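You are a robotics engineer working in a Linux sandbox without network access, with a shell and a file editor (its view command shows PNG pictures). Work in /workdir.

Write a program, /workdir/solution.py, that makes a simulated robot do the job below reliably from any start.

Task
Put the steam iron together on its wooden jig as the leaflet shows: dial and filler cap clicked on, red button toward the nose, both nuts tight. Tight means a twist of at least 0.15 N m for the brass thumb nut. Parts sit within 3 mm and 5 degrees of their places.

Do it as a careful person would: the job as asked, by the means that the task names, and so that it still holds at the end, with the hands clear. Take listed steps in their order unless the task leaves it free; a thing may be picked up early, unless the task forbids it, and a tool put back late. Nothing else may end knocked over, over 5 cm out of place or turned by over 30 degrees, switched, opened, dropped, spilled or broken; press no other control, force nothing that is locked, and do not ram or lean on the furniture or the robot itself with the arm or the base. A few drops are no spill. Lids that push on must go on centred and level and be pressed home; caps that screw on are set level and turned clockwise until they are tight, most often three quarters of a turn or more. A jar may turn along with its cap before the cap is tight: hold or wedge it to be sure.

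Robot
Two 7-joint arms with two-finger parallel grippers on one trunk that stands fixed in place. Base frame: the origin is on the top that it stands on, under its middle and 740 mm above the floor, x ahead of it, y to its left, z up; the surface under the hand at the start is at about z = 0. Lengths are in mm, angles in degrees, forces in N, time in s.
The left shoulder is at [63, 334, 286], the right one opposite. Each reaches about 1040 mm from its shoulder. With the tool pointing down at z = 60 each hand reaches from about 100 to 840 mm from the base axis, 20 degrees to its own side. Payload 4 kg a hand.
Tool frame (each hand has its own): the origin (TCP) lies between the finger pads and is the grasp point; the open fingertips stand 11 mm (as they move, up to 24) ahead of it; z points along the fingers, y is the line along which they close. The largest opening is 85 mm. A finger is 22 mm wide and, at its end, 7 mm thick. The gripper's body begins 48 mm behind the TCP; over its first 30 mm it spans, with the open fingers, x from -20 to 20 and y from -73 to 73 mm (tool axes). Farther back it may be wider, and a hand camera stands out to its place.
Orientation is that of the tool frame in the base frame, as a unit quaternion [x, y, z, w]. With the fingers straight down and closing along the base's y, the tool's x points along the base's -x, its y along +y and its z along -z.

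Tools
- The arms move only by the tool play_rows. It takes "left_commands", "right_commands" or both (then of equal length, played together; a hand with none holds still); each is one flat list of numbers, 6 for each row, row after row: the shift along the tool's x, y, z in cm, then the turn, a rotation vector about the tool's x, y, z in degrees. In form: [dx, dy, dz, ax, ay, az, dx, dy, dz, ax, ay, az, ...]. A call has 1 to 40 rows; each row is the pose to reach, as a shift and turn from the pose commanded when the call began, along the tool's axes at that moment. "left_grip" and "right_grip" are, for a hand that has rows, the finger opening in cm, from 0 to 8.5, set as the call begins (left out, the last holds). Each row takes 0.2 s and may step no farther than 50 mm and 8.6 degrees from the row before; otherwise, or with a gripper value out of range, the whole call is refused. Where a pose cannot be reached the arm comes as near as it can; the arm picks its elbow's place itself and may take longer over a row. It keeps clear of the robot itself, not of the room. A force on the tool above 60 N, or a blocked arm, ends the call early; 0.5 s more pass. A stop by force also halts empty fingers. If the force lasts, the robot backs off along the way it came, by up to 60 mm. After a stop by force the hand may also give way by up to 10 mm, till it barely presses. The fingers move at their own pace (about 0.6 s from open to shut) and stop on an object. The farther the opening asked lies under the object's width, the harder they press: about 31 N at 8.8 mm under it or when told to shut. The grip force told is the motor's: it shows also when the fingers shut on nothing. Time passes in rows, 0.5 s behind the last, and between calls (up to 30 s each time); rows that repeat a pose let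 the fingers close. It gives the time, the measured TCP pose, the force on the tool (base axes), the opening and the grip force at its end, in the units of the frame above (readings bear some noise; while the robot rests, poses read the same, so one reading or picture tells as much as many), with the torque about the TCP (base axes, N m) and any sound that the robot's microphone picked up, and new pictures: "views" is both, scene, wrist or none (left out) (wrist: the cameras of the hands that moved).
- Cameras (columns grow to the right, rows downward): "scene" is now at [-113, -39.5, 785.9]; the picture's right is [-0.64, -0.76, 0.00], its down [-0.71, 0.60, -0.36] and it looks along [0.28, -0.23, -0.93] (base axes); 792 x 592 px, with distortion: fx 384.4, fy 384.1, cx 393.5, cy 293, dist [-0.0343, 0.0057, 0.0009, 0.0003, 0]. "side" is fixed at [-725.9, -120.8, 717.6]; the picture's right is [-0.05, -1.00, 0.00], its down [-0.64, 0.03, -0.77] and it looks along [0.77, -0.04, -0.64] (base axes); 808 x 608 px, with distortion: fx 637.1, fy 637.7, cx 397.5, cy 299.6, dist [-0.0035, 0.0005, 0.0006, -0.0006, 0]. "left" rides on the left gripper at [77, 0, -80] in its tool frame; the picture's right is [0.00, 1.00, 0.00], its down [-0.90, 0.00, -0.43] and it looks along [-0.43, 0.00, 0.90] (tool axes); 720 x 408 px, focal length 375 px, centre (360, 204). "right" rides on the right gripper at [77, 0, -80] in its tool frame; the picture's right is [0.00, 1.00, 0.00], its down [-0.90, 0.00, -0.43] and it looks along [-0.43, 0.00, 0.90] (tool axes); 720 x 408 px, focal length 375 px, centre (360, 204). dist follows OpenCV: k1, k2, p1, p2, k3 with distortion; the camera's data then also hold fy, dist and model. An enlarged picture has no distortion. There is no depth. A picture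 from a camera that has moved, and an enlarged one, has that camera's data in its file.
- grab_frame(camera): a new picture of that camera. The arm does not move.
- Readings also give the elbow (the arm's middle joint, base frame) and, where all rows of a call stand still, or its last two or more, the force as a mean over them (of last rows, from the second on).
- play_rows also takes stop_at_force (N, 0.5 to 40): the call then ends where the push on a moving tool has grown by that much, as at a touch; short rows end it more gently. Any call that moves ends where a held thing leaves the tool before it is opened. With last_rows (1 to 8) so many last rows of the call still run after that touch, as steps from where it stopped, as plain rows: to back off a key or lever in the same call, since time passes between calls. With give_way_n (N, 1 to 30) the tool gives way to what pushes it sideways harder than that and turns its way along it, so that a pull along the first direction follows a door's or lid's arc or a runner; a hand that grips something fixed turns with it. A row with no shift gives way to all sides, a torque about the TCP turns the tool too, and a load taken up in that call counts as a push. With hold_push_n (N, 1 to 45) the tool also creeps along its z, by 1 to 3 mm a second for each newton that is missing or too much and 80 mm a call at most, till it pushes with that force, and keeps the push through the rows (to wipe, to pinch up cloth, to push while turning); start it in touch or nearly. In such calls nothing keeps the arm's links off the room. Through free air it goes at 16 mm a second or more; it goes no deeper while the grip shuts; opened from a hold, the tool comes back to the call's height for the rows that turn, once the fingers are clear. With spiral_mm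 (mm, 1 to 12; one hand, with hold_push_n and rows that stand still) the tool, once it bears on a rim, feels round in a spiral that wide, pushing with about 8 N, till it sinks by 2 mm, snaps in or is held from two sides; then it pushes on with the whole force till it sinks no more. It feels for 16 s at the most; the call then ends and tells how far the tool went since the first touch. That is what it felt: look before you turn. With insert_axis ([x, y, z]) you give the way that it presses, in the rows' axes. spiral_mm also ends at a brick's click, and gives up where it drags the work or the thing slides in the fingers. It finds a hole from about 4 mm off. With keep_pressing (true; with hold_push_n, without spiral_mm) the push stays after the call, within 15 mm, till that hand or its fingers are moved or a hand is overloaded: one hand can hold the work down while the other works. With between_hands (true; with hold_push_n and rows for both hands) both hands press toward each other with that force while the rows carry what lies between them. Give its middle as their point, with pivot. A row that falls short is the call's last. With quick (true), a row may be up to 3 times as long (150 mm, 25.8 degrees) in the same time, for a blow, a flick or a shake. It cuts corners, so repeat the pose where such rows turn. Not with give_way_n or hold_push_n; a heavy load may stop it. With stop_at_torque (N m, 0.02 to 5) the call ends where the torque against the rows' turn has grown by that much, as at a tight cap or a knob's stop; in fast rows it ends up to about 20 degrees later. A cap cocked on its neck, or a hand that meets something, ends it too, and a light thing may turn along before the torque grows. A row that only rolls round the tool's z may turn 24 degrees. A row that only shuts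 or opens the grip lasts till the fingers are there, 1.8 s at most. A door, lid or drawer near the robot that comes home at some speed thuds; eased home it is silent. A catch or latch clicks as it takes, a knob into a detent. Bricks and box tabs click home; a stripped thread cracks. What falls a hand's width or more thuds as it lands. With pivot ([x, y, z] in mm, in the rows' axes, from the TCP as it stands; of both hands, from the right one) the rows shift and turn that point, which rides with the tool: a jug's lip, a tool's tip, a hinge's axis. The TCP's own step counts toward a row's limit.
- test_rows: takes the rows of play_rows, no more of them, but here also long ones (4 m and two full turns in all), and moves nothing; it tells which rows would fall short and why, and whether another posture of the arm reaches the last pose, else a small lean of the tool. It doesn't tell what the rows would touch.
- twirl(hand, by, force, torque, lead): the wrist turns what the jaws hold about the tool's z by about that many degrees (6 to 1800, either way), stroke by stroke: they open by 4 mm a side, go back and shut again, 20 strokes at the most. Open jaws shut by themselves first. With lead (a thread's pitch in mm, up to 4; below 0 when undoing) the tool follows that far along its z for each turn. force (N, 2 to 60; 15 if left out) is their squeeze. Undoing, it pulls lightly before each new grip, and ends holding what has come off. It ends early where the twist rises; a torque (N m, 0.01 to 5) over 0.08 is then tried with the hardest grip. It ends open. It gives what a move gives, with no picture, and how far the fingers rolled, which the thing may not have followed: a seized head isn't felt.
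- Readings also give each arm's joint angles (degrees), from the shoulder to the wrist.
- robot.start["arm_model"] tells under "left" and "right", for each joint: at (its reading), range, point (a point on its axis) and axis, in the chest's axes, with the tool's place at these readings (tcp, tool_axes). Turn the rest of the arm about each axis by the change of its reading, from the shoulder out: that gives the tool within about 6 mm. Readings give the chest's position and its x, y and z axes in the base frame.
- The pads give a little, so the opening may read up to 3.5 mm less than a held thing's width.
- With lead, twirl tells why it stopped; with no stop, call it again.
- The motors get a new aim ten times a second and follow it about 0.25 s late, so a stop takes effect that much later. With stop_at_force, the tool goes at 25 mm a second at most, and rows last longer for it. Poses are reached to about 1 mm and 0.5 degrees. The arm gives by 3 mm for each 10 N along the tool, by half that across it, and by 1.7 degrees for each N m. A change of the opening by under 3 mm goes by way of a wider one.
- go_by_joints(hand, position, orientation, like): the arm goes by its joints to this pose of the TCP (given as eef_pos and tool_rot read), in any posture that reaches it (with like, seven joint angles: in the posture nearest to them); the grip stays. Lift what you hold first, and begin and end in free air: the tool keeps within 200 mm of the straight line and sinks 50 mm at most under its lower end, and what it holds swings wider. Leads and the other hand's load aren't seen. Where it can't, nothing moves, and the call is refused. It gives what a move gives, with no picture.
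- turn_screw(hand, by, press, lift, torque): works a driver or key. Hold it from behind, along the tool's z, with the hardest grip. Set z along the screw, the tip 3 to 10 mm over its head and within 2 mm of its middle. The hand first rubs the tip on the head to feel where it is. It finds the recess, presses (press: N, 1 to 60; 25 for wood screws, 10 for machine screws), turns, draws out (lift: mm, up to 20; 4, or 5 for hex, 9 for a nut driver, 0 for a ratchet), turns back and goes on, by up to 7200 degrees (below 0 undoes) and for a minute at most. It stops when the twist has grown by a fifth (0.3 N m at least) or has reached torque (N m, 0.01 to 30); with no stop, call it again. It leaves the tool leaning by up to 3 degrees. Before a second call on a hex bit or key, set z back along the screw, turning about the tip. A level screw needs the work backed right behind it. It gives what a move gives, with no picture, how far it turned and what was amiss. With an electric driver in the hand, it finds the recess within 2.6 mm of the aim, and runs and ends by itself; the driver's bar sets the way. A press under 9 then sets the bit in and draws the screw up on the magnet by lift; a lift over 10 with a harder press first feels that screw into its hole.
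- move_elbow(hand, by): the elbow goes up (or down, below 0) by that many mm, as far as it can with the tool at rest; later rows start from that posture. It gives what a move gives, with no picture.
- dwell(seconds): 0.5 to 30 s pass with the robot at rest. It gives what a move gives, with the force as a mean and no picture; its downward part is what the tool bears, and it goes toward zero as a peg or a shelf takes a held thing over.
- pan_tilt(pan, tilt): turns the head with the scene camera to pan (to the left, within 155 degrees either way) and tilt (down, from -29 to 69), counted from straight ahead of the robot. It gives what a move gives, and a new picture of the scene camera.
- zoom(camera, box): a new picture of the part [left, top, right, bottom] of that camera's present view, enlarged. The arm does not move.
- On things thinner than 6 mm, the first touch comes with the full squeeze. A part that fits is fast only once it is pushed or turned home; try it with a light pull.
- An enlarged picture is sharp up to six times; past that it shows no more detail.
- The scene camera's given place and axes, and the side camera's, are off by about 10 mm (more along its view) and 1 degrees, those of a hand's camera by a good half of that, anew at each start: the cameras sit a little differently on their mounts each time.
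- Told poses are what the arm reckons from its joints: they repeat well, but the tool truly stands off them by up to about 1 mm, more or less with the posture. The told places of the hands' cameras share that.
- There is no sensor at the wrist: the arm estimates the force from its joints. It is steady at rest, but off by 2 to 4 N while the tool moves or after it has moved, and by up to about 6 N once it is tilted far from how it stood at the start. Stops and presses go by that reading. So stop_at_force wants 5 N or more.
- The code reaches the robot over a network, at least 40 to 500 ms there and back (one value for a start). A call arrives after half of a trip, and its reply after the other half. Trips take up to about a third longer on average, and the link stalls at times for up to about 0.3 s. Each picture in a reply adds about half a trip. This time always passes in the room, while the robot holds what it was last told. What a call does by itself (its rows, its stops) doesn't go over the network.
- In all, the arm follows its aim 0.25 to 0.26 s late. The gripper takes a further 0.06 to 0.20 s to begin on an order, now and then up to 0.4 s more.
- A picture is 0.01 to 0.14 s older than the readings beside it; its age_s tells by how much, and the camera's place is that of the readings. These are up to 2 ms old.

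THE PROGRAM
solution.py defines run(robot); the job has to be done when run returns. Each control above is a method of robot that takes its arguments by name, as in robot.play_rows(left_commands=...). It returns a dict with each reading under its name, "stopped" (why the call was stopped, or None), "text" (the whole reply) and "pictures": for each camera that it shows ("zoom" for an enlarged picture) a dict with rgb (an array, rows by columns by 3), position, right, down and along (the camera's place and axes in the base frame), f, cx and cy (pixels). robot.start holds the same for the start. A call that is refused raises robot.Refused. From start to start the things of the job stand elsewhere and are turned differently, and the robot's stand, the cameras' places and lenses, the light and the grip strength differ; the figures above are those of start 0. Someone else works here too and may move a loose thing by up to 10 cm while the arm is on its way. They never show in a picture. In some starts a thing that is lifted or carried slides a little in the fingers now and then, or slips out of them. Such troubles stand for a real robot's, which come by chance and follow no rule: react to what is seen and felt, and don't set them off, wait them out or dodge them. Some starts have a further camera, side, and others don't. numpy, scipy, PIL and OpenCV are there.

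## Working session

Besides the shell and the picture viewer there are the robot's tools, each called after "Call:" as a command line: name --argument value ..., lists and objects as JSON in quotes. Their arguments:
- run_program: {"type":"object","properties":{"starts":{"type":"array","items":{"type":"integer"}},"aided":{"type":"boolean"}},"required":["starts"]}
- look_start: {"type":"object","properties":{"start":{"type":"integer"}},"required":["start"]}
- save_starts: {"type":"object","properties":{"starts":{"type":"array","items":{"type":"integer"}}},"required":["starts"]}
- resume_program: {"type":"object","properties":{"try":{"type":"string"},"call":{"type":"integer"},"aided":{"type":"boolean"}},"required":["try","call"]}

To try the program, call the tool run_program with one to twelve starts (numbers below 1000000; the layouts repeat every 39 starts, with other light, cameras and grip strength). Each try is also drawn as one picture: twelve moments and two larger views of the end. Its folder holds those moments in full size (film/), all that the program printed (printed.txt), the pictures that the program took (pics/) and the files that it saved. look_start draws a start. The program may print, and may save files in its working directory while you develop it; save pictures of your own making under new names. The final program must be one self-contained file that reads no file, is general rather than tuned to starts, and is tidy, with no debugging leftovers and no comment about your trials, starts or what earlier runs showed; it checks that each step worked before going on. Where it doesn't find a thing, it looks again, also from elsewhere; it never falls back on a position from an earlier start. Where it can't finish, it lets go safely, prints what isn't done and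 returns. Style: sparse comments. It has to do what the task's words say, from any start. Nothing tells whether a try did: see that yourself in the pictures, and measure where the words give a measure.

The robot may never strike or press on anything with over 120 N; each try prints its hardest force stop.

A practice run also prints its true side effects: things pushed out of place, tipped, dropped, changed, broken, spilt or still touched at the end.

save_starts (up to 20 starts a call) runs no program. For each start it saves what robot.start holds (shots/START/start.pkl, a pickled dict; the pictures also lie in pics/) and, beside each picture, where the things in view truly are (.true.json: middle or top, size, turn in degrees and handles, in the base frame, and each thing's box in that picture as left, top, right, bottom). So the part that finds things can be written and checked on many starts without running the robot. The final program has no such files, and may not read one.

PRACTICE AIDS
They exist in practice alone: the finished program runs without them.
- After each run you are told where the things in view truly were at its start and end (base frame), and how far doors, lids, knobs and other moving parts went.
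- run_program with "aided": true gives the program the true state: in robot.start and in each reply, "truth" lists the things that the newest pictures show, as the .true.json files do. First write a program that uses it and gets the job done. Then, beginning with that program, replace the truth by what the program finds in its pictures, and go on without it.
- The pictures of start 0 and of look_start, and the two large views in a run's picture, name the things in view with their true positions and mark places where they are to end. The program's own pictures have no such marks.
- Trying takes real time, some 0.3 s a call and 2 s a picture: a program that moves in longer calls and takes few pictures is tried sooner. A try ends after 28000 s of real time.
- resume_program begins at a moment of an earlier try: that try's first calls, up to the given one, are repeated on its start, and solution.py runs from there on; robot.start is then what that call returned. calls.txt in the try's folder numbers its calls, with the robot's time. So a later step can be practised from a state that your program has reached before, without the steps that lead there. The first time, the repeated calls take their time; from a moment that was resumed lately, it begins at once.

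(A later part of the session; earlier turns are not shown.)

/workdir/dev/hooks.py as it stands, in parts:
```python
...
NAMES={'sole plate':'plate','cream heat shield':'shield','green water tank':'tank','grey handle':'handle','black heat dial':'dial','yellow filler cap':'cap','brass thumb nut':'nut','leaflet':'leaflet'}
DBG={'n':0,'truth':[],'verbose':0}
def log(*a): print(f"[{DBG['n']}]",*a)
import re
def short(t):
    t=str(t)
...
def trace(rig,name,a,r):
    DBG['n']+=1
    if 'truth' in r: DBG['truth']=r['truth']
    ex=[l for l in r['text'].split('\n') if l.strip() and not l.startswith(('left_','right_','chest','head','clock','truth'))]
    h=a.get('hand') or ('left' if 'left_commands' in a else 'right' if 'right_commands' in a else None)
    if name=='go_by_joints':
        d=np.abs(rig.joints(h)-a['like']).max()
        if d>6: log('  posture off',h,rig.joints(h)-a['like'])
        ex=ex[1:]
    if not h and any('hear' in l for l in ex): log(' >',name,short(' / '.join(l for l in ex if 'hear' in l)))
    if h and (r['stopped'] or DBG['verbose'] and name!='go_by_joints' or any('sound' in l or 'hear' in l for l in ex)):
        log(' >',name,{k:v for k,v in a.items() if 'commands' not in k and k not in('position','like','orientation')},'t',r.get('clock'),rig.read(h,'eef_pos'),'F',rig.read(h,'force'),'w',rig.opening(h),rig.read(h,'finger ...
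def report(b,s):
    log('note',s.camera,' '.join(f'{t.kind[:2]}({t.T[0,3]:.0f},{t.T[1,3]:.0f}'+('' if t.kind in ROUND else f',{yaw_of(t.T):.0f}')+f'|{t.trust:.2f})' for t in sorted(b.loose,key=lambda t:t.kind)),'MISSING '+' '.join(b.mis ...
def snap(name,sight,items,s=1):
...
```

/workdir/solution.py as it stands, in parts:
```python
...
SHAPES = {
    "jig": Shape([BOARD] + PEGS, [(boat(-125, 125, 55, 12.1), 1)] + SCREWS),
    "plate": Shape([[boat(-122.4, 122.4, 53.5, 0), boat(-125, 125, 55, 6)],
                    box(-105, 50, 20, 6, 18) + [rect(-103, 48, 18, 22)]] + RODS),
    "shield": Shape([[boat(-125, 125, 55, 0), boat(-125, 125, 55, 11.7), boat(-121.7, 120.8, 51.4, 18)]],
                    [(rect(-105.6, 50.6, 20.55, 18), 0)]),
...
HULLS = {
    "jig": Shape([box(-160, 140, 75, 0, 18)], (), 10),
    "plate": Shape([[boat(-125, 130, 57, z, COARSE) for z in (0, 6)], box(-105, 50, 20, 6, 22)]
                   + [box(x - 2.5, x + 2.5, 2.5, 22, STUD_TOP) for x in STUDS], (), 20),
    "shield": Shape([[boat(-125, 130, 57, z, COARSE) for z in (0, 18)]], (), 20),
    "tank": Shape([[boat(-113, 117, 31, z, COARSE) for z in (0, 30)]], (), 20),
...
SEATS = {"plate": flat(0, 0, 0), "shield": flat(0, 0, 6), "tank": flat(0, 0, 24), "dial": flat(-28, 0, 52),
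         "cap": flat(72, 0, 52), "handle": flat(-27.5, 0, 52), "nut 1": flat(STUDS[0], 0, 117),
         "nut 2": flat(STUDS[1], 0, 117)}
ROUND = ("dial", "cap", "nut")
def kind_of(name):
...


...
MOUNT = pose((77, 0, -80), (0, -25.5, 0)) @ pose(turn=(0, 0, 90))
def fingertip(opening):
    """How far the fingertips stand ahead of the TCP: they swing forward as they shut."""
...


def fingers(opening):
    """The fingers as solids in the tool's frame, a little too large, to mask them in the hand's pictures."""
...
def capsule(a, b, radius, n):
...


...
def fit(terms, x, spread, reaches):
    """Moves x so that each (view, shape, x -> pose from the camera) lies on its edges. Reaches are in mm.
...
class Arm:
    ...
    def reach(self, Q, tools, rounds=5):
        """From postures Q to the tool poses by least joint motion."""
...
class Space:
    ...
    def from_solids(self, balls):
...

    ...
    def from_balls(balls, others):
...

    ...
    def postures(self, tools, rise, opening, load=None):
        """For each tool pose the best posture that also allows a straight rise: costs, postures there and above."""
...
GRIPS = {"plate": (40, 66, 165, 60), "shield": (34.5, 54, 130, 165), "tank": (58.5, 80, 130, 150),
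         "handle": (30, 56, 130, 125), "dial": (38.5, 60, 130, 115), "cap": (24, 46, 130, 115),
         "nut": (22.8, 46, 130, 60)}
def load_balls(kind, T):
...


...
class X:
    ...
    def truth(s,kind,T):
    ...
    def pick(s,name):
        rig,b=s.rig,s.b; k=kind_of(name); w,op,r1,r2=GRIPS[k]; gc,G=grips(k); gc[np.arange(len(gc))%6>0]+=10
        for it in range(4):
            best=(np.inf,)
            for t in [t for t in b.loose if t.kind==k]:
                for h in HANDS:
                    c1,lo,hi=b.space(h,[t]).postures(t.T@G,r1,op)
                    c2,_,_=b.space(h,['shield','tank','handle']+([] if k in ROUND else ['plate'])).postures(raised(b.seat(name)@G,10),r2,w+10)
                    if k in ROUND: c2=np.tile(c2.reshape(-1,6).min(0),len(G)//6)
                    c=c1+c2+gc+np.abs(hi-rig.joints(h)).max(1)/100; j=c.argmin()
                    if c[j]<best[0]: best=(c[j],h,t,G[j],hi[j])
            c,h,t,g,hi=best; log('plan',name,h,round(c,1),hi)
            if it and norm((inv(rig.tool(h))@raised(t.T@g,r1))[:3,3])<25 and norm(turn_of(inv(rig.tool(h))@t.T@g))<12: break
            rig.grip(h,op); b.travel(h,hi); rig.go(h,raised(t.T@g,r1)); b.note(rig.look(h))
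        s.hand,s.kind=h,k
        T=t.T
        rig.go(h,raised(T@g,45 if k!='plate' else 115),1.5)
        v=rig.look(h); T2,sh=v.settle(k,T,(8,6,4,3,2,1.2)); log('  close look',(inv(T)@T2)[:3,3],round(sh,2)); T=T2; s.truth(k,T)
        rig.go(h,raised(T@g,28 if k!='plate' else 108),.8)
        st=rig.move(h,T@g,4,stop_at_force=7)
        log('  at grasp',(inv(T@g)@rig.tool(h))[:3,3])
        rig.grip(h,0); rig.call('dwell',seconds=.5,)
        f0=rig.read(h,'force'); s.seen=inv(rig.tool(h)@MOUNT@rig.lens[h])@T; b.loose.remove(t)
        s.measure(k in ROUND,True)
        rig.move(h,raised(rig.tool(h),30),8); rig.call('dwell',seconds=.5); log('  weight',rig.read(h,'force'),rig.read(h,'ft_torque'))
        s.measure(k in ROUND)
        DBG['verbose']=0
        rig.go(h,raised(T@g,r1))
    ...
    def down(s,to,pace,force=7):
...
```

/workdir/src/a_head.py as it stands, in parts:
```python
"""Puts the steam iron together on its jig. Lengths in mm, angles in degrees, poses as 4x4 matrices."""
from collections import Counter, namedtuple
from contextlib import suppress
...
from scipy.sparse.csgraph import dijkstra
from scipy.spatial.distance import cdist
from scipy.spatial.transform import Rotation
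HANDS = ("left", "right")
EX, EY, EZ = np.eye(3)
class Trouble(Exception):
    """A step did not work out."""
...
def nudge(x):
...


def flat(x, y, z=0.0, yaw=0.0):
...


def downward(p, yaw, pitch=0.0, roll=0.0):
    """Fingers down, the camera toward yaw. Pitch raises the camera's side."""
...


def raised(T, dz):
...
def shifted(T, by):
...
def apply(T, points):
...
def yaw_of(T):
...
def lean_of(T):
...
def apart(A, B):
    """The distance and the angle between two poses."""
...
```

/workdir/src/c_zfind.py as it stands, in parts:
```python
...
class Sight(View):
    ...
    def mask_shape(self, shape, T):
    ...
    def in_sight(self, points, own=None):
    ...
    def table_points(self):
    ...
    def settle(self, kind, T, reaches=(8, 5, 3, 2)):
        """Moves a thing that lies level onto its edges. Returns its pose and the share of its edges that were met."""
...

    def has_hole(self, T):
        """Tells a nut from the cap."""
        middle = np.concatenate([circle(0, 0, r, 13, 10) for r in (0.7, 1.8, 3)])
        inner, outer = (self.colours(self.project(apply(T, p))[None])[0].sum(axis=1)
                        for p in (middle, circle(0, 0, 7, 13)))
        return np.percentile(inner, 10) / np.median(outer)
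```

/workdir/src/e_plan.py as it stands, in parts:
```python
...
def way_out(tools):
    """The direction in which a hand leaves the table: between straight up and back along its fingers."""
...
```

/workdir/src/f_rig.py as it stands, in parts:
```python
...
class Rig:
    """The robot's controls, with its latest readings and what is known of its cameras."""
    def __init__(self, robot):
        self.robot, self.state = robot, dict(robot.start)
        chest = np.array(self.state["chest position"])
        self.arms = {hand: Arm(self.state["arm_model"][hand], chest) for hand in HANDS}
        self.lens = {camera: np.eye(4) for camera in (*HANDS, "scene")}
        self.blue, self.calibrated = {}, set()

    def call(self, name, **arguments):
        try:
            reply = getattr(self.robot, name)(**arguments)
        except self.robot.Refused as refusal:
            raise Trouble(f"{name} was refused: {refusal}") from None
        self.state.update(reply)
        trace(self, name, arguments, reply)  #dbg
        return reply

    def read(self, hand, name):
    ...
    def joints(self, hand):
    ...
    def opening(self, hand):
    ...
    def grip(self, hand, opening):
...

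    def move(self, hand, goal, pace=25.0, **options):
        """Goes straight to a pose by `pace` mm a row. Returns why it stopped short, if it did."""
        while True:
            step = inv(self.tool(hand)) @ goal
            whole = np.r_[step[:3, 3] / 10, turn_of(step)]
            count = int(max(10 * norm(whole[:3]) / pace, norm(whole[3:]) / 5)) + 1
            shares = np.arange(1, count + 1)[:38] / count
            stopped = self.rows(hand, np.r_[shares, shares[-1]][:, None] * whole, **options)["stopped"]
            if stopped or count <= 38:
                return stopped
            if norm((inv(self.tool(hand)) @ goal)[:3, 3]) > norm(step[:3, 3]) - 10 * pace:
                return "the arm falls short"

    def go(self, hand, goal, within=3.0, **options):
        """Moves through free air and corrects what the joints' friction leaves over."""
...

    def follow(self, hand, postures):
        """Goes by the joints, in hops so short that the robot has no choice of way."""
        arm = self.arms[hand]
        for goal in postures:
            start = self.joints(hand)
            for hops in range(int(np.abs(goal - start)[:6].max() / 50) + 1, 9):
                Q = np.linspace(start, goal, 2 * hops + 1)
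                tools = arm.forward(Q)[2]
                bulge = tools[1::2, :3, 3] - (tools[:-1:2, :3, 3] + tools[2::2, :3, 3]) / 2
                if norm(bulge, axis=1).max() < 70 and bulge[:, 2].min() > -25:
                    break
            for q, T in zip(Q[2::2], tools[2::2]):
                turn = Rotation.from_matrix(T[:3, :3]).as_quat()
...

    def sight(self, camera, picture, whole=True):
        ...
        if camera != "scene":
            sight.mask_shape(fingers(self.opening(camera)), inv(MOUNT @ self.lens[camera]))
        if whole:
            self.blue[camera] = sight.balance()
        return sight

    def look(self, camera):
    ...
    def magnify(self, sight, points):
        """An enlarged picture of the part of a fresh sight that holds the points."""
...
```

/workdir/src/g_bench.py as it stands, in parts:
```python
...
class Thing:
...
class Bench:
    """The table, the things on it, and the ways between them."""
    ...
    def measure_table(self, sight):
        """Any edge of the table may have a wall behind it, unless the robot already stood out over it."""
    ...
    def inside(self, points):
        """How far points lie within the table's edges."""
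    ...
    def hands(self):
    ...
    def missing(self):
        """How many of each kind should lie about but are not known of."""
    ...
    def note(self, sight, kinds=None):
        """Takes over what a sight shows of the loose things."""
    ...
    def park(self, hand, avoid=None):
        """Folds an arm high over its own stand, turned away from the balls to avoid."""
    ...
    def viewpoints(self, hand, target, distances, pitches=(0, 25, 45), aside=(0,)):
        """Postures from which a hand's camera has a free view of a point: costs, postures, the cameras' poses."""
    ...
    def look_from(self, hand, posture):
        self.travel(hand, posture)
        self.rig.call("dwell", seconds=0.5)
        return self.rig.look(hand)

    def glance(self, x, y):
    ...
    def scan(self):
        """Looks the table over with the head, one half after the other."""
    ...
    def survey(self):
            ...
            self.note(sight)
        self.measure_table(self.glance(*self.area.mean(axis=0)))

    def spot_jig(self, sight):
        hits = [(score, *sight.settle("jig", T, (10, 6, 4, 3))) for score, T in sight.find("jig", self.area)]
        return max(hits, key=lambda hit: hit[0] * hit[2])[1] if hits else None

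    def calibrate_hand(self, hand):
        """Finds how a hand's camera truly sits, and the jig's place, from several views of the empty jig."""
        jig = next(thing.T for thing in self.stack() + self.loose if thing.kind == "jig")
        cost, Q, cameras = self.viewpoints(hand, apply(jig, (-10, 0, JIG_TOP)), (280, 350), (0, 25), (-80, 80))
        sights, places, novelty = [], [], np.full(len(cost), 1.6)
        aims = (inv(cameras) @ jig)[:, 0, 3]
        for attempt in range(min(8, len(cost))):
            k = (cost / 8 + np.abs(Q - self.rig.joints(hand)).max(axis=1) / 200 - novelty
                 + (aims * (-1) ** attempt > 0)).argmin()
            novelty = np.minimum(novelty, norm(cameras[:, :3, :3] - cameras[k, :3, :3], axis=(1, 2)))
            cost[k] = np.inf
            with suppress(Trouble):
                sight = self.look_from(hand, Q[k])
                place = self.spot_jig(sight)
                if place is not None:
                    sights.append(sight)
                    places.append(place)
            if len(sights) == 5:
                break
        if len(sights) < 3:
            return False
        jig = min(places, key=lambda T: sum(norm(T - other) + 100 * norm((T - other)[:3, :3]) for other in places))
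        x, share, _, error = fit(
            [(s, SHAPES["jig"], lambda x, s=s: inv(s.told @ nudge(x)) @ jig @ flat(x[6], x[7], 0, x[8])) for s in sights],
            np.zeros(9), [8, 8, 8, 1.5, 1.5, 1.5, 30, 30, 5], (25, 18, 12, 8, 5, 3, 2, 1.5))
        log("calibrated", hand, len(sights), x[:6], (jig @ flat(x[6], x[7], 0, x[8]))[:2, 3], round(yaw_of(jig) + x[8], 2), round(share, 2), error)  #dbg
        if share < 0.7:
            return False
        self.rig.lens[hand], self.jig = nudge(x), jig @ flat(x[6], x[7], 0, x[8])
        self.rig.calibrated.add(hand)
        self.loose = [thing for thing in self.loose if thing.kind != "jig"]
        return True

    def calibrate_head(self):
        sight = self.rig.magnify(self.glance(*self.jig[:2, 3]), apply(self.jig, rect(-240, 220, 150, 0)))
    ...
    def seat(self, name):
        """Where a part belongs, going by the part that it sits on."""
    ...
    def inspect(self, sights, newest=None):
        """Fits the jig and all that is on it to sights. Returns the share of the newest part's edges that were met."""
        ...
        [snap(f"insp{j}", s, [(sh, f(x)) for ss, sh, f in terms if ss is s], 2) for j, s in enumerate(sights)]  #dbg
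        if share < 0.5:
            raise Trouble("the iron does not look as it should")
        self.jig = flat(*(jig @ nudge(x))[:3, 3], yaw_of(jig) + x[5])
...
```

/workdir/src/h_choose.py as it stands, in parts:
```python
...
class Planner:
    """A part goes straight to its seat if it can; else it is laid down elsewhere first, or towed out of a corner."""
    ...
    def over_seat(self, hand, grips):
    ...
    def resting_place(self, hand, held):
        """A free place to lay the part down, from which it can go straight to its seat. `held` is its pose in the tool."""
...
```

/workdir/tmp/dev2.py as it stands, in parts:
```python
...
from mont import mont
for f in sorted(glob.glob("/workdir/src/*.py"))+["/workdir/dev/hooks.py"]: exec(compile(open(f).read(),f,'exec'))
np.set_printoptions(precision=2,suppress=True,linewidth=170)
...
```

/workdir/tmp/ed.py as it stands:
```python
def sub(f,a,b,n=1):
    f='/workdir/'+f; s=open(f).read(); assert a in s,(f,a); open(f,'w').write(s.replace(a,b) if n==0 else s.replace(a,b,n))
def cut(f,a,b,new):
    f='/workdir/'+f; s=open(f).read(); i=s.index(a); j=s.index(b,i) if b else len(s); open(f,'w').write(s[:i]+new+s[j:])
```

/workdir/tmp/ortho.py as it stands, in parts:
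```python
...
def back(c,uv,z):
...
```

```bash
cd /workdir && cat > src/i_job.py <<'E'


# ---------------------------------------------------------------- the job

# Heights over the seat: where a part is lined up, and then (height, pace) for each stage of its way down.
DESCENTS = {"plate": (14, [(0, 1.5)]), "shield": (26, [(10, 1.5)]), "tank": (118, [(100, 1), (8, 4), (0, 1.5)]),
            "handle": (90, [(72, 1), (8, 4), (0, 1.5)]), "dial": (18, [(1, 1)]), "cap": (16, [(2, 1)]),
            "nut": (38, [(21, 3), (7, 1)])}
CLICKING = ("dial", "cap")
PITCH, TWIST = 0.8, 0.3


class Job:
    def __init__(self, robot):
        self.rig = Rig(robot)
        self.bench = Bench(self.rig)
        self.hand, self.held, self.done = None, None, []

    # ---- the part in the hand; held.T is its pose from the hand's camera

    def in_tool(self):
        return self.rig.eye[self.hand] @ self.held.T

    def load(self):
        return load_balls(self.held.kind, self.in_tool())

    def gripping(self):
        return self.held is not None and self.rig.opening(self.hand) > GRIPS[self.held.kind].width - 8

    def check_hold(self, lying=False):
        """Measures where the part is in the fingers. Returns the sights, with the part masked."""
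        rig, held, shape = self.rig, self.held, SHAPES[self.held.kind]
        sights = [rig.look(self.hand)]
        if not self.gripping():
            raise Trouble(f"the {held.kind} has left the fingers")
        if held.kind in ROUND:
            around = HULLS[held.kind].points * 1.3
            sights.append(rig.magnify(sights[0], apply(sights[0].T @ held.T, np.r_[around, around - 35 * EZ])))
        camera, seen = MOUNT @ rig.lens[self.hand], held.T
        if lying:
            place, spread = lambda x: seen @ nudge(x), [3, 3, 0.15, 0.05, 0.05, 0.01 if held.kind in ROUND else 3]
            starts = [(x, y, 0, 0, 0, 0) for x in (0, -5, 5) for y in (0, -3, 3)]
        else:
            place, spread = lambda x: inv(camera) @ nudge(x) @ camera @ seen, [3, 0.1, 3, 0.05, 3, 0.05]
            starts = [(x, 0, z, 0, tilt, 0) for tilt in (0, -7, 7, -15, 15) for x in (0, -7, 7) for z in (0, 6)]
        best = (0.0, np.zeros(6))
        for start in starts:
            x, share, count, _ = fit([(sight, shape, place) for sight in sights], start, spread, (4, 2.5, 1.5, 1, 0.7))
            best = max(best, (share * (count > 20), x), key=lambda result: result[0])
            if best[0] > 0.85 * held.trust:
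                break
        log("  held", held.kind, round(best[0], 2), count, best[1], "start", starts.index(start)); truth(held.kind, sights[0].T @ place(best[1])); snap("held", sights[-1], [(shape, place(best[1]))], 2)  #dbg
        if best[0] < 0.5:
            raise Trouble(f"the {held.kind} does not sit in the fingers as it should")
        held.T, held.trust = place(best[1]), best[0] if lying else held.trust
        for sight in sights:
            sight.mask_shape(shape, held.T @ np.diag([1.02, 1.04, 1.02, 1]))
        return sights

    # ---- on the table

    def approach(self, planner):
        """Brings an open hand close over the part, which may have been moved meanwhile. Returns the plan that holds."""
        rig, bench, kind, looked = self.rig, self.bench, planner.kind, False
        for _ in range(10):
            bench.search(kind)
            plan = planner.best()
            hand, thing = plan.hand, plan.thing
            log("plan", kind, plan.purpose, hand, round(plan.cost, 1), plan.posture.round(), plan.shift)  #dbg
            if abs(rig.opening(hand) - plan.opening) > 3:
                rig.grip(hand, plan.opening)
            if not looked or np.abs(rig.joints(hand) - plan.posture).max() > 12:
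                bench.travel(hand, plan.posture)
                self.hand, thing.trust, looked = hand, 0.2, True
                rig.rest()
                bench.note(rig.look(hand))
                continue
            goal = thing.T @ plan.grip
            rig.go(hand, shifted(goal, planner.sizes.retreat * way_out(goal)))
            rig.go(hand, shifted(goal, (115 if kind == "plate" else 50) * way_out(goal)), stop_at_force=12)
            sight = rig.look(hand)
            T, share = sight.close_up(kind, thing.T)
            log("  close look", (inv(thing.T) @ T)[:2, 3], round(share, 2)); truth(kind, T); snap("close", sight, [(SHAPES[kind], inv(sight.T) @ T)], 2)  #dbg
            if share > 0.55:
                thing.T = T
                return plan
            bench.loose.remove(thing)
            rig.go(hand, shifted(goal, planner.sizes.retreat * way_out(goal)))
            bench.note(rig.look(hand))
        raise Trouble(f"the {kind} could not be approached")

    def grasp(self, plan):
        rig, hand, thing = self.rig, plan.hand, plan.thing
        goal = thing.T @ plan.grip
        rig.go(hand, shifted(goal, (108 if thing.kind == "plate" else 32) * way_out(goal)), 1.2, stop_at_force=12)
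        thing.trust = 0.2
        if rig.advance(hand, goal, 4) > 3:
            raise Trouble(f"the fingers met something on their way to the {thing.kind}")
        rig.grip(hand, 0)
        rig.rest()
        width, slack = GRIPS[thing.kind].width, 22 if plan.purpose == "tow" else 4
        if abs(rig.opening(hand) - width) > slack:
            raise Trouble(f"the fingers did not shut on the {thing.kind} as they should")
        if plan.purpose != "tow":
            self.held = Thing(thing.kind, inv(rig.tool(hand) @ rig.eye[hand]) @ thing.T, 0.9)
            try:
                self.check_hold(lying=True)
            except Trouble:
                self.held = None
                raise
            self.bench.loose.remove(thing)
            rig.move(hand, raised(rig.tool(hand), 35), 8)
            rig.go(hand, shifted(goal, GRIPS[thing.kind].retreat * way_out(goal)), pace=15)
            self.check_hold()

    def tow(self, plan):
        rig, hand, thing = self.rig, plan.hand, plan.thing
        before = rig.tool(hand)
        rig.advance(hand, shifted(before, plan.shift + 1.5 * EZ), 5, 15)
        thing.T = shifted(thing.T, (rig.tool(hand) - before)[:3, 3] * [1, 1, 0])
        self.leave(plan.opening, GRIPS[thing.kind].retreat * way_out(before))
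        self.bench.note(rig.look(hand))

    def lay_down(self, planner):
        rig, hand, kind = self.rig, self.hand, self.held.kind
        place, posture = planner.resting_place(hand, self.in_tool())
        log("lay down", place[:2, 3], round(yaw_of(place)))  #dbg
        self.bench.travel(hand, posture, self.load())
        rig.rest()
        with suppress(Trouble):
            self.check_hold()
        goal = place @ inv(self.in_tool())
        rig.advance(hand, raised(goal, 30), 5, 12)
        rig.advance(hand, raised(goal, -1.5), 2)
        self.bench.loose.append(Thing(kind, place, 0.3))
        self.leave(GRIPS[kind].opening, GRIPS[kind].retreat * way_out(goal))

    def leave(self, opening, shift):
        self.rig.grip(self.hand, opening)
        self.held = None
        self.rig.go(self.hand, shifted(self.rig.tool(self.hand), shift), pace=15)

    # ---- on the jig

    def look_past(self):
        """Moves the part aside for a view of what it is to go onto."""
        rig, hand, kind = self.rig, self.hand, self.held.kind
        here = rig.tool(hand)
        across = self.bench.jig[:3, 1] * (25 + 1.4 * SHAPES[kind].points[:, 1].max())
        tools = np.array([shifted(here, across), shifted(here, -across)])
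        Q, ok = rig.arms[hand].reach(np.tile(rig.joints(hand), (2, 1)), tools)
        room = ok * self.bench.space(hand, now=True).room(Q, rig.opening(hand), self.load(), True)
        rig.go(hand, tools[room.argmax()] if room.max() > 8 else here, pace=15)
        self.bench.inspect(self.check_hold())
        rig.go(hand, here, pace=15)

    def line_up(self, name, offset, height):
        """Brings the part level and true over its seat. Returns the tool's pose that would seat it."""
        rig, hand = self.rig, self.hand
        for attempt in range(4):
            goal = raised(self.bench.seat(name) @ offset, height) @ inv(self.in_tool())
            distance, angle = apart(goal, rig.tool(hand))
            log("  line up", round(distance, 2), round(angle, 2))  #dbg
            if attempt and distance < 0.7 and angle < 0.5:
                break
            if distance > 30:
                rig.go(hand, raised(goal, (rig.tool(hand) - goal)[2, 3]), pace=12)
            rig.go(hand, goal, 0.7, pace=5, stop_at_force=12)
            sights = self.check_hold()
            if self.held.kind in ROUND:
                self.bench.inspect(sights)
        return raised(self.bench.seat(name) @ offset @ inv(self.in_tool()), 0)

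    def insert(self, name, offset):
        """Lowers the part stage by stage. If it hangs or tips, lifts it again and returns False."""
        rig, hand = self.rig, self.hand
        hover, stages = DESCENTS[self.held.kind]
        seated = self.line_up(name, offset, hover)
        for height, pace in stages:
            rig.advance(hand, raised(seated, height if height else -3), pace)
            part = inv(self.bench.seat(name)) @ self.check_hold()[0].T @ self.held.T
            log("  stage", height, part[:3, 3], round(lean_of(part), 2))  #dbg
            if part[2, 3] > height + 2.7 or lean_of(part) > (5 if self.held.kind in ROUND else 1.8):
                rig.move(hand, raised(seated, hover + 4), 4)
                self.check_hold()
                return False
        return True

    def install(self, planner):
        rig, bench, hand, name, kind = self.rig, self.bench, self.hand, planner.name, planner.kind
        turns = np.array([flat(0, 0, 0, yaw) for yaw in range(0, 360 if kind in ROUND else 1, 15)])
        cost, _, Q = planner.over_seat(hand, turns @ inv(self.in_tool()))
        k = (cost + np.abs(Q - rig.joints(hand)).max(axis=1) / 100).argmin()
        if np.isinf(cost[k]):
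            raise Trouble(f"the {kind} cannot be put on as it is held")
        bench.travel(hand, Q[k], self.load())
        over = rig.tool(hand)
        for x, y in ((0, 0), (0, 0), (1.2, 0), (-1.2, 0), (0, 1.2), (0, -1.2)):
            if kind not in ROUND and not x and not y:
                rig.go(hand, raised(rig.tool(hand), (over - rig.tool(hand))[2, 3]), pace=12)
                self.look_past()
            if self.insert(name, flat(x, y) @ turns[k]):
                break
        else:
            raise Trouble(f"the {kind} does not go onto its seat")
        if kind in CLICKING:
            rig.move(hand, raised(rig.tool(hand), -9), 0.6, stop_at_force=9)
        bench.mounted[name] = inv(bench.jig) @ raised(bench.seat(name), 6 * (kind == "nut"))
        self.leave(GRIPS[kind].width + 14, (over - rig.tool(hand))[2, 3] * EZ)
        self.verify(name, 9 if kind == "nut" else 2.7)

    def verify(self, name, high):
        """A part that does not sit where it belongs counts as loose again."""
        bench = self.bench
        share = bench.inspect([self.rig.look(self.hand)], name)
        T = bench.jig @ bench.mounted[name]
        off = inv(bench.seat(name)) @ T
        log("verify", name, round(share, 2), off[:3, 3], round(lean_of(off), 2), round(yaw_of(off), 2)); truth(kind_of(name), T)  #dbg
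        tilt = 5 if kind_of(name) in ROUND else 2
        if share < 0.5 or norm(off[:2, 3]) > 2.7 or off[2, 3] > high or lean_of(off) > tilt:
            del bench.mounted[name]
            if share >= 0.5:
                bench.loose.append(Thing(kind_of(name), T))
            raise Trouble(f"the {name} does not sit right")

    def mount(self, name):
        if name in self.bench.mounted:
            return
        planner = Planner(self.bench, name)
        for _ in range(8):
            plan = self.approach(planner)
            self.grasp(plan)
            if plan.purpose == "seat":
                return self.install(planner)
            self.tow(plan) if plan.purpose == "tow" else self.lay_down(planner)
        raise Trouble(f"the {name} could not be brought within reach")

    def stand_over(self, name, height, opening):
        """Brings a hand upright over a mounted part. Returns its pose with the fingertips `height` over the part's foot."""
        rig, bench = self.rig, self.bench
        rise, options = GRIPS[kind_of(name)].rise, []
        foot = (bench.jig @ bench.mounted[name])[:3, 3]
        tools = np.array([downward(foot + (height + fingertip(opening)) * EZ, yaw) for yaw in range(-180, 180, 15)])
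        for hand in bench.hands():
            cost, _, Q = bench.space(hand).postures(raised(tools, 4), rise * EZ, opening + 14)
            cost += np.abs(Q - rig.joints(hand)).max(axis=1) / 60 + np.abs(Q[:, 6]) / 200
            options.append((cost.min(), hand, cost.argmin(), Q))
        cost, hand, k, Q = min(options, key=lambda option: option[0])
        if np.isinf(cost):
            raise Trouble(f"no hand gets at the {name}")
        bench.travel(hand, Q[k])
        self.hand = hand
        rig.rest()
        bench.inspect([rig.look(hand)])
        return shifted(tools[k], (bench.jig @ bench.mounted[name])[:3, 3] - foot)

    def click(self, name):
        """Each part snaps as it takes and pops as it comes off; what has not snapped is pressed with shut fingers."""
        rig = self.rig
        names = CLICKING[:CLICKING.index(name) + 1]
        for pressed in names[::-1]:
            if rig.sounds.count("snap") - rig.sounds.count("pop") < len(names):
                top = self.stand_over(pressed, 16, 0)
                rig.grip(self.hand, 0)
                rig.go(self.hand, raised(top, 10), 1.0, stop_at_force=12)
                rig.move(self.hand, raised(top, -15), 1, stop_at_force=24)
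                rig.go(self.hand, raised(top, GRIPS[pressed].rise), pace=15)
        if rig.sounds.count("snap") - rig.sounds.count("pop") < len(names):
            raise Trouble(f"the {name} has not clicked on")

    def tighten(self, name):
        rig, bench, sizes = self.rig, self.bench, GRIPS["nut"]
        start = self.stand_over(name, 3.5, sizes.width)
        hand, travel = self.hand, (inv(bench.seat(name)) @ bench.jig @ bench.mounted[name])[2, 3]
        rig.grip(hand, sizes.width + 14)
        rig.go(hand, raised(start, 20), 1.0, pace=12)
        if rig.advance(hand, start, 3) > 3:
            raise Trouble(f"the fingers met something on their way to the {name}")
        rolled, stops = 0.0, 0
        while stops < 2 and rolled < 4300:
            reply = rig.call("twirl", hand=hand, by=720, force=15, torque=TWIST, lead=PITCH)
            rolled += reply["fingers rolled"]
            stops = stops + 1 if reply["stopped"] else 0
            log("  twirl", rolled, reply["stopped"], (rig.tool(hand) - start)[:3, 3]); truth("nut", start, True)  #dbg
            sunk = min(PITCH * rolled / 360, max(travel - 1.5, 0))
            rig.move(hand, raised(rig.tool(hand), (start - rig.tool(hand))[2, 3] - sunk))
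        self.leave(sizes.width + 14, sizes.rise * EZ)
        bench.mounted[name] = raised(bench.mounted[name], -min(PITCH * rolled / 360, travel))
        self.verify(name, 9)
        if stops < 2 or (inv(bench.seat(name)) @ bench.jig @ bench.mounted[name])[2, 3] > 2.7:
            raise Trouble(f"the {name} is not tight")

    # ---- the whole

    def step(self, name):
        self.mount(name)
        if name in CLICKING:
            self.click(name)
        if kind_of(name) == "nut":
            self.tighten(name)
        self.done.append(name)

    def recover(self):
        """Lays down what is held and draws the hand back."""
        rig, hand = self.rig, self.hand
        if hand is None:
            return
        if self.gripping():
            with suppress(Trouble):
                rig.move(hand, raised(rig.tool(hand), max(175 - (rig.tool(hand) @ self.in_tool())[2, 3], 0)), 6)
                name = next(name for name in SEATS if name not in self.bench.mounted)
                return self.lay_down(Planner(self.bench, name))
        if self.gripping():
            rig.advance(hand, raised(rig.tool(hand), -(rig.tool(hand) @ self.in_tool())[2, 3] - 5), 4)
        self.held = None
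        with suppress(Trouble):
            if rig.read(hand, "finger_force") > 5:
                rig.grip(hand, rig.opening(hand) + 16)
            tool = rig.tool(hand)
            rig.move(hand, shifted(tool, np.clip(230 - tool[2, 3], 0, 170) * way_out(tool)), 15)

    def persist(self, action, *arguments):
        for _ in range(5):
            try:
                return action(*arguments)
            except Trouble as trouble:
                print(f"Setback: {trouble}.")
                self.recover()
        raise Trouble("too many setbacks")

    def run(self):
        with suppress(Trouble):
            self.persist(self.bench.survey)
            for name in SEATS:
                self.persist(self.step, name)
        for hand in HANDS:
            with suppress(Trouble):
                self.bench.park(hand)
        left = [name for name in SEATS if name not in self.done]
        print("Not done: " + ", ".join(left) + "." if left else "The iron is put together.")


def run(robot):
    Job(robot).run()
E
python - <<'E'
exec(open('/workdir/tmp/ed.py').read())
sub('src/f_rig.py','''        self.blue, self.calibrated = {}, set()
''','''        self.eye, self.blue, self.calibrated, self.sounds = {}, {}, set(), []
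''')
sub('src/f_rig.py','''        self.state.update(reply)
''','''        self.state.update(reply)
        self.sounds += re.findall(r"[a-z]+", " ".join(re.findall(r"^heard:(.*)", reply["text"], re.MULTILINE)))
''')
sub('src/a_head.py','from collections','import re\nfrom collections')
sub('src/f_rig.py','''    def move(self''','''    def rest(self):
        self.call("dwell", seconds=0.5)

    def move(self''')
sub('src/f_rig.py','''    def follow(self''','''    def advance(self, hand, goal, pace, force=7):
        """Feels its way toward a pose for as long as it gets on. Returns how far off it ends."""
        left = apart(self.tool(hand), goal)[0]
        while True:
            stopped = self.move(hand, goal, pace, stop_at_force=force)
            before, left = left, apart(self.tool(hand), goal)[0]
            if not stopped or left < 4.5 or before - left < 2:
                return left

    def follow(self''')
sub('src/f_rig.py','''            sight.mask_shape(fingers(self.opening(camera)), inv(MOUNT @ self.lens[camera]))
''','''            sight.mask_shape(fingers(self.opening(camera)), inv(MOUNT @ self.lens[camera]))
            self.eye[camera] = inv(self.tool(camera)) @ sight.T
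''')
sub('src/g_bench.py','self.rig.call("dwell", seconds=0.5)','self.rig.rest()')
sub('src/c_zfind.py','''    def has_hole(''','''    def close_up(self, kind, T):
        """Settles a thing from several starts around where it was last seen."""
        best = (T, 0.0)
        for x, y in product((0, -5, 5), repeat=2):
            best = max(best, self.settle(kind, T @ flat(x, y), (5, 4, 3, 2, 1.2)), key=lambda result: result[1])
            if best[1] > 0.85:
                break
        return best

    def has_hole(''')
sub('src/g_bench.py','''        self.measure_table(self.glance(*self.area.mean(axis=0)))
''','''        self.measure_table(self.glance(*self.area.mean(axis=0)))
        self.peer(list(self.missing()), 4)
        self.floor = 0.0

    def search(self, kind):
        """If no thing of the kind is known of, looks for one: with the head, then with the hands."""
        if any(thing.kind == kind for thing in self.loose):
            return
        self.floor, self.table = 150.0, np.zeros((0, 2))
        try:
            for hand in HANDS:
                self.park(hand, capsule((0, 0, 600), self.jig[:3, 3], 150, 8))
            for sight in self.scan():
                self.table = np.r_[self.table, sight.table_points()]
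                self.note(sight)
            if not any(thing.kind == kind for thing in self.loose):
                self.peer([kind], 10)
        finally:
            self.floor = 0.0
        if not any(thing.kind == kind for thing in self.loose):
            raise Trouble(f"no {kind} was found")

    def peer(self, kinds, looks):
        """Looks with the hands' cameras for missing things, first where the head saw no bare table."""
        low, high = self.area.min(axis=0), self.area.max(axis=0)
        cells = np.mgrid[low[0]:high[0]:25, low[1]:high[1]:25, 8:9].reshape(3, -1).T
        cells = cells[self.inside(cells[:, :2]) > 20]
        space, spots = self.space(HANDS[0]), np.c_[cells, np.zeros(len(cells))][:, None]
        vacant = (space.from_solids(spots, False) > 12) & (space.from_balls(spots, np.r_[space.balls, space.arm.stand]) > 0)
        for leaflet in (thing for thing in self.loose if thing.kind == "leaflet"):
            vacant &= apply(inv(leaflet.T), cells)[:, 1] < -40
        hidden = KDTree(self.table).query(cells[:, :2])[0] > 12
        chance = np.where(vacant & hidden, 1, 0.02) * np.exp(-(norm(cells - self.jig[:3, 3], axis=1) / 600) ** 2)
        near, wanted = cdist(cells, cells) < 110, self.missing()
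        for _ in range(looks):
            if all(self.missing()[kind] < min(wanted[kind], 2) for kind in kinds):
                return
            k = (near @ chance * (chance > chance.max() / 5)).argmax()
            views = [(*view, hand) for hand in self.hands() for view in zip(*self.viewpoints(hand, cells[k], (330, 420)))]
            chance[near[k]] *= 0.3
            log("peer", cells[k], len(views))  #dbg
            with suppress(Trouble):
                for _, posture, _, hand in sorted(views, key=lambda view: view[0])[:1]:
                    sight = self.look_from(hand, posture)
                    self.note(sight)
                    chance[sight.in_sight(apply(inv(sight.T), cells))] *= 0.1
''')
sub('src/a_head.py','from scipy.spatial.distance','from scipy.spatial import KDTree\nfrom scipy.spatial.distance')
cut('src/g_bench.py','''        if share < 0.5:
            raise Trouble("the iron''',None,'''        if share > 0.5 and count > 120:
            self.jig = flat(*(jig @ nudge(x))[:3, 3], yaw_of(jig) + x[5])
            self.mounted = {name: poses[name] @ nudge(x[6 * k + 6:]) for k, name in enumerate(names)}
        if newest:
            sight, shape, place = terms[1 + names.index(newest)]
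            return fit([(sight, shape, lambda _: place(x))], [0], [1], [1])[1]
''')
sub('dev/hooks.py','def report(',"""def truth(kind,T,top=False):
    c=[t for t in DBG['truth'] if NAMES.get(t['name'])==kind]
    if c:
        t=min(c,key=lambda t:norm(T[:2,3]-t['centre'][:2])); print('      TRUE',t['centre'][:2],t['yaw'],t['tilt'],t.get('foot_top_z'),'est',T[:3,3],round(yaw_of(T),1),round(lean_of(T),1))
def report(""")
E
cat > tmp/build.sh <<'E'
#!/bin/bash
# build.sh [dev extra files...]: dev build when given "dev"
cd /workdir
if [ "$1" = dev ]; then shift; cat src/*.py dev/hooks.py "$@" > solution.py
else cat src/*.py | grep -v '#dbg' > solution.py; fi
python -c "import ast;ast.parse(open('solution.py').read())" && wc -l solution.py
python -m pyflakes solution.py 2>/dev/null | head
E
cat > dev/main.py <<'E'

def run(robot):
    import io,sys,traceback,time
    out=sys.stdout; sys.stdout=f=open('log.txt','w',buffering=1); t0=time.time()
    j=Job(robot)
    try: j.run()
    except Exception: traceback.print_exc(file=f)
    sys.stdout=out; L=open('log.txt').read().split('\n')
    print(' '.join(l[:110] for l in L if l.startswith(('Setback','Not done','The iron')) or 'Error' in l)[-500:],f'{time.time()-t0:.0f}s')
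E
tmp/build.sh dev dev/main.py
```

```text
1699 solution.py
```

Call:
run_program --starts '[28,3]' --aided true

```text
start 28: the program ran to its end; ended at 934 s after 625 calls; force stops 0; side effects: none; picture: runs/012_start28/film.png
truly, at the start (base frame, mm): sole plate middle [189.0, 173.0, 67.0], turned 163.0 degrees; cream heat shield middle [210.0, -635.0, 9.0], turned -91.0 degrees; green water tank middle [448.0, 123.0, 19.0], turned 110.0 degrees; grey handle middle [479.0, -583.0, 33.0], turned -177.0 degrees; black heat dial middle [471.0, -490.0, 8.0], turned 55.0 degrees; yellow filler cap middle [473.0, -239.0, 8.0], turned 4.0 degrees; brass thumb nut middle [451.0, -358.0, 7.0], turned 75.0 degrees; brass thumb nut middle [517.0, -341.0, 7.0], turned -46.0 degrees; leaflet middle [663.0, -252.0, 133.0], turned -86.0 degrees
truly, at the end (base frame, mm): sole plate middle [307.0, -263.0, 82.0], turned -84.0 degrees; cream heat shield middle [305.0, -263.0, 30.0], turned -84.0 degrees; green water tank middle [523.0, 134.0, 19.0], turned -30.0 degrees; grey handle middle [479.0, -583.0, 33.0], turned -177.0 degrees; black heat dial middle [471.0, -490.0, 8.0], turned 55.0 degrees; yellow filler cap middle [473.0, -239.0, 8.0], turned 4.0 degrees; brass thumb nut middle [451.0, -358.0, 7.0], turned 75.0 degrees; brass thumb nut middle [517.0, -341.0, 7.0], turned -46.0 degrees
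Setback: the tank does not go onto its seat. Setback: the tank does not go onto its seat. Setback: the tank does not go onto its seat. Setback: the tank does not go onto its seat. Setback: the tank does not go onto its seat. Not done: tank, dial, cap, handle, nut 1, nut 2. 1202s

start 3: the program ran to its end; ended at 1801 s after 995 calls; force stops 0; side effects: none; picture: runs/012_start3/film.png
truly, at the start (base frame, mm): sole plate middle [121.0, 630.0, 67.0], turned 34.0 degrees; cream heat shield middle [232.0, -58.0, 9.0], turned -176.0 degrees; green water tank middle [402.0, 534.0, 19.0], turned -99.0 degrees; grey handle middle [435.0, -16.0, 33.0], turned -68.0 degrees; black heat dial middle [525.0, 499.0, 8.0], turned 149.0 degrees; yellow filler cap middle [320.0, 453.0, 8.0], turned 172.0 degrees; brass thumb nut middle [310.0, 546.0, 7.0], turned 35.0 degrees; brass thumb nut middle [178.0, 255.0, 7.0], turned -98.0 degrees; leaflet middle [608.0, 173.0, 133.0], turned -87.0 degrees
truly, at the end (base frame, mm): sole plate middle [310.0, 240.0, 79.0], turned -91.0 degrees; cream heat shield middle [310.0, 241.0, 27.0], turned -91.0 degrees; green water tank middle [309.0, 242.0, 54.0], turned -91.0 degrees; grey handle middle [310.0, 270.0, 97.0], turned -91.0 degrees; black heat dial middle [309.0, 269.0, 72.0], turned 104.0 degrees; yellow filler cap middle [308.0, 169.0, 72.0], turned 170.0 degrees; brass thumb nut middle [311.0, 330.0, 136.0], turned -46.0 degrees; brass thumb nut middle [178.0, 255.0, 7.0], turned -98.0 degrees
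Setback: the tank does not go onto its seat. Setback: the tank does not sit in the fingers as it should. Setback: the tank cannot be put on as it is held. Setback: the nut could not be approached. Setback: the nut could not be approached. Setback: the nut could not be approached. Setback: the nut could not be approached. Setback: the nut could not be approached. Not done: nut 2. 2019s
```

```bash
cd /workdir && ls && wc -l src/*.py dev/*.py && ls runs/012_start28 runs/012_start3 | head -150
```

```text
dev
pics
runs
shots
solution.py
src
start0
tmp
    90 src/a_head.py
    72 src/b_mesh.py
   108 src/b_parts.py
    99 src/c_view.py
   166 src/c_zfind.py
    88 src/d_arm.py
   148 src/e_plan.py
   127 src/f_rig.py
   305 src/g_bench.py
   107 src/h_choose.py
   344 src/i_job.py
    17 dev/exp1.py
   102 dev/exp2.py
    26 dev/exp3.py
    50 dev/exp4.py
    36 dev/hooks.py
     9 dev/main.py
    82 dev/x.py
  1976 total
runs/012_start28:
calls.txt
d077_close.jpg
d082_held.jpg
d085_held.jpg
d090_held.jpg
d090_insp0.jpg
d097_held.jpg
d102_held.jpg
d104_held.jpg
d107_held.jpg
d110_insp0.jpg
d117_close.jpg
d122_held.jpg
d125_held.jpg
d130_held.jpg
d130_insp0.jpg
d136_held.jpg
d138_held.jpg
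d141_held.jpg
d143_held.jpg
d146_insp0.jpg
d154_close.jpg
d159_held.jpg
d162_held.jpg
d169_held.jpg
d169_insp0.jpg
d175_held.jpg
d177_held.jpg
d180_held.jpg
d182_held.jpg
d185_held.jpg
d185_insp0.jpg
d190_held.jpg
d192_held.jpg
d195_held.jpg
d197_held.jpg
d201_held.jpg
d203_held.jpg
d205_held.jpg
d208_held.jpg
d210_held.jpg
d212_held.jpg
d215_held.jpg
d219_held.jpg
d224_held.jpg
d229_held.jpg
d232_held.jpg
d234_held.jpg
d236_held.jpg
d239_held.jpg
d241_held.jpg
d243_held.jpg
d246_held.jpg
d248_held.jpg
d253_held.jpg
d263_close.jpg
d268_held.jpg
d271_held.jpg
d276_held.jpg
d276_insp0.jpg
d283_held.jpg
d286_held.jpg
d288_held.jpg
d291_held.jpg
d291_insp0.jpg
d298_held.jpg
d302_held.jpg
d304_held.jpg
d307_held.jpg
d309_held.jpg
d311_held.jpg
d314_held.jpg
d316_held.jpg
d318_held.jpg
d323_held.jpg
d328_held.jpg
d330_held.jpg
d333_held.jpg
d335_held.jpg
d337_held.jpg
d340_held.jpg
d342_held.jpg
d344_held.jpg
d347_held.jpg
d349_held.jpg
d354_held.jpg
d364_close.jpg
d369_held.jpg
d372_held.jpg
d377_held.jpg
d377_insp0.jpg
d382_held.jpg
d387_held.jpg
d390_held.jpg
d392_held.jpg
d395_held.jpg
d395_insp0.jpg
d399_held.jpg
d402_held.jpg
d404_held.jpg
d409_held.jpg
d412_held.jpg
d415_held.jpg
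d417_held.jpg
d419_held.jpg
d422_held.jpg
d424_held.jpg
d429_held.jpg
d432_held.jpg
d434_held.jpg
d436_held.jpg
d439_held.jpg
d441_held.jpg
d446_held.jpg
d456_close.jpg
d461_held.jpg
d464_held.jpg
d469_held.jpg
d469_insp0.jpg
d476_held.jpg
d479_held.jpg
d482_held.jpg
d484_held.jpg
d487_held.jpg
d487_insp0.jpg
d491_held.jpg
d495_held.jpg
d498_held.jpg
d500_held.jpg
d505_held.jpg
d508_held.jpg
d510_held.jpg
d512_held.jpg
d515_held.jpg
d517_held.jpg
d519_held.jpg
d522_held.jpg
d524_held.jpg
d527_held.jpg
d530_held.jpg
d532_held.jpg
d537_held.jpg
d547_close.jpg
d552_held.jpg
d555_held.jpg
d560_held.jpg
d560_insp0.jpg
d565_held.jpg
d568_held.jpg
```

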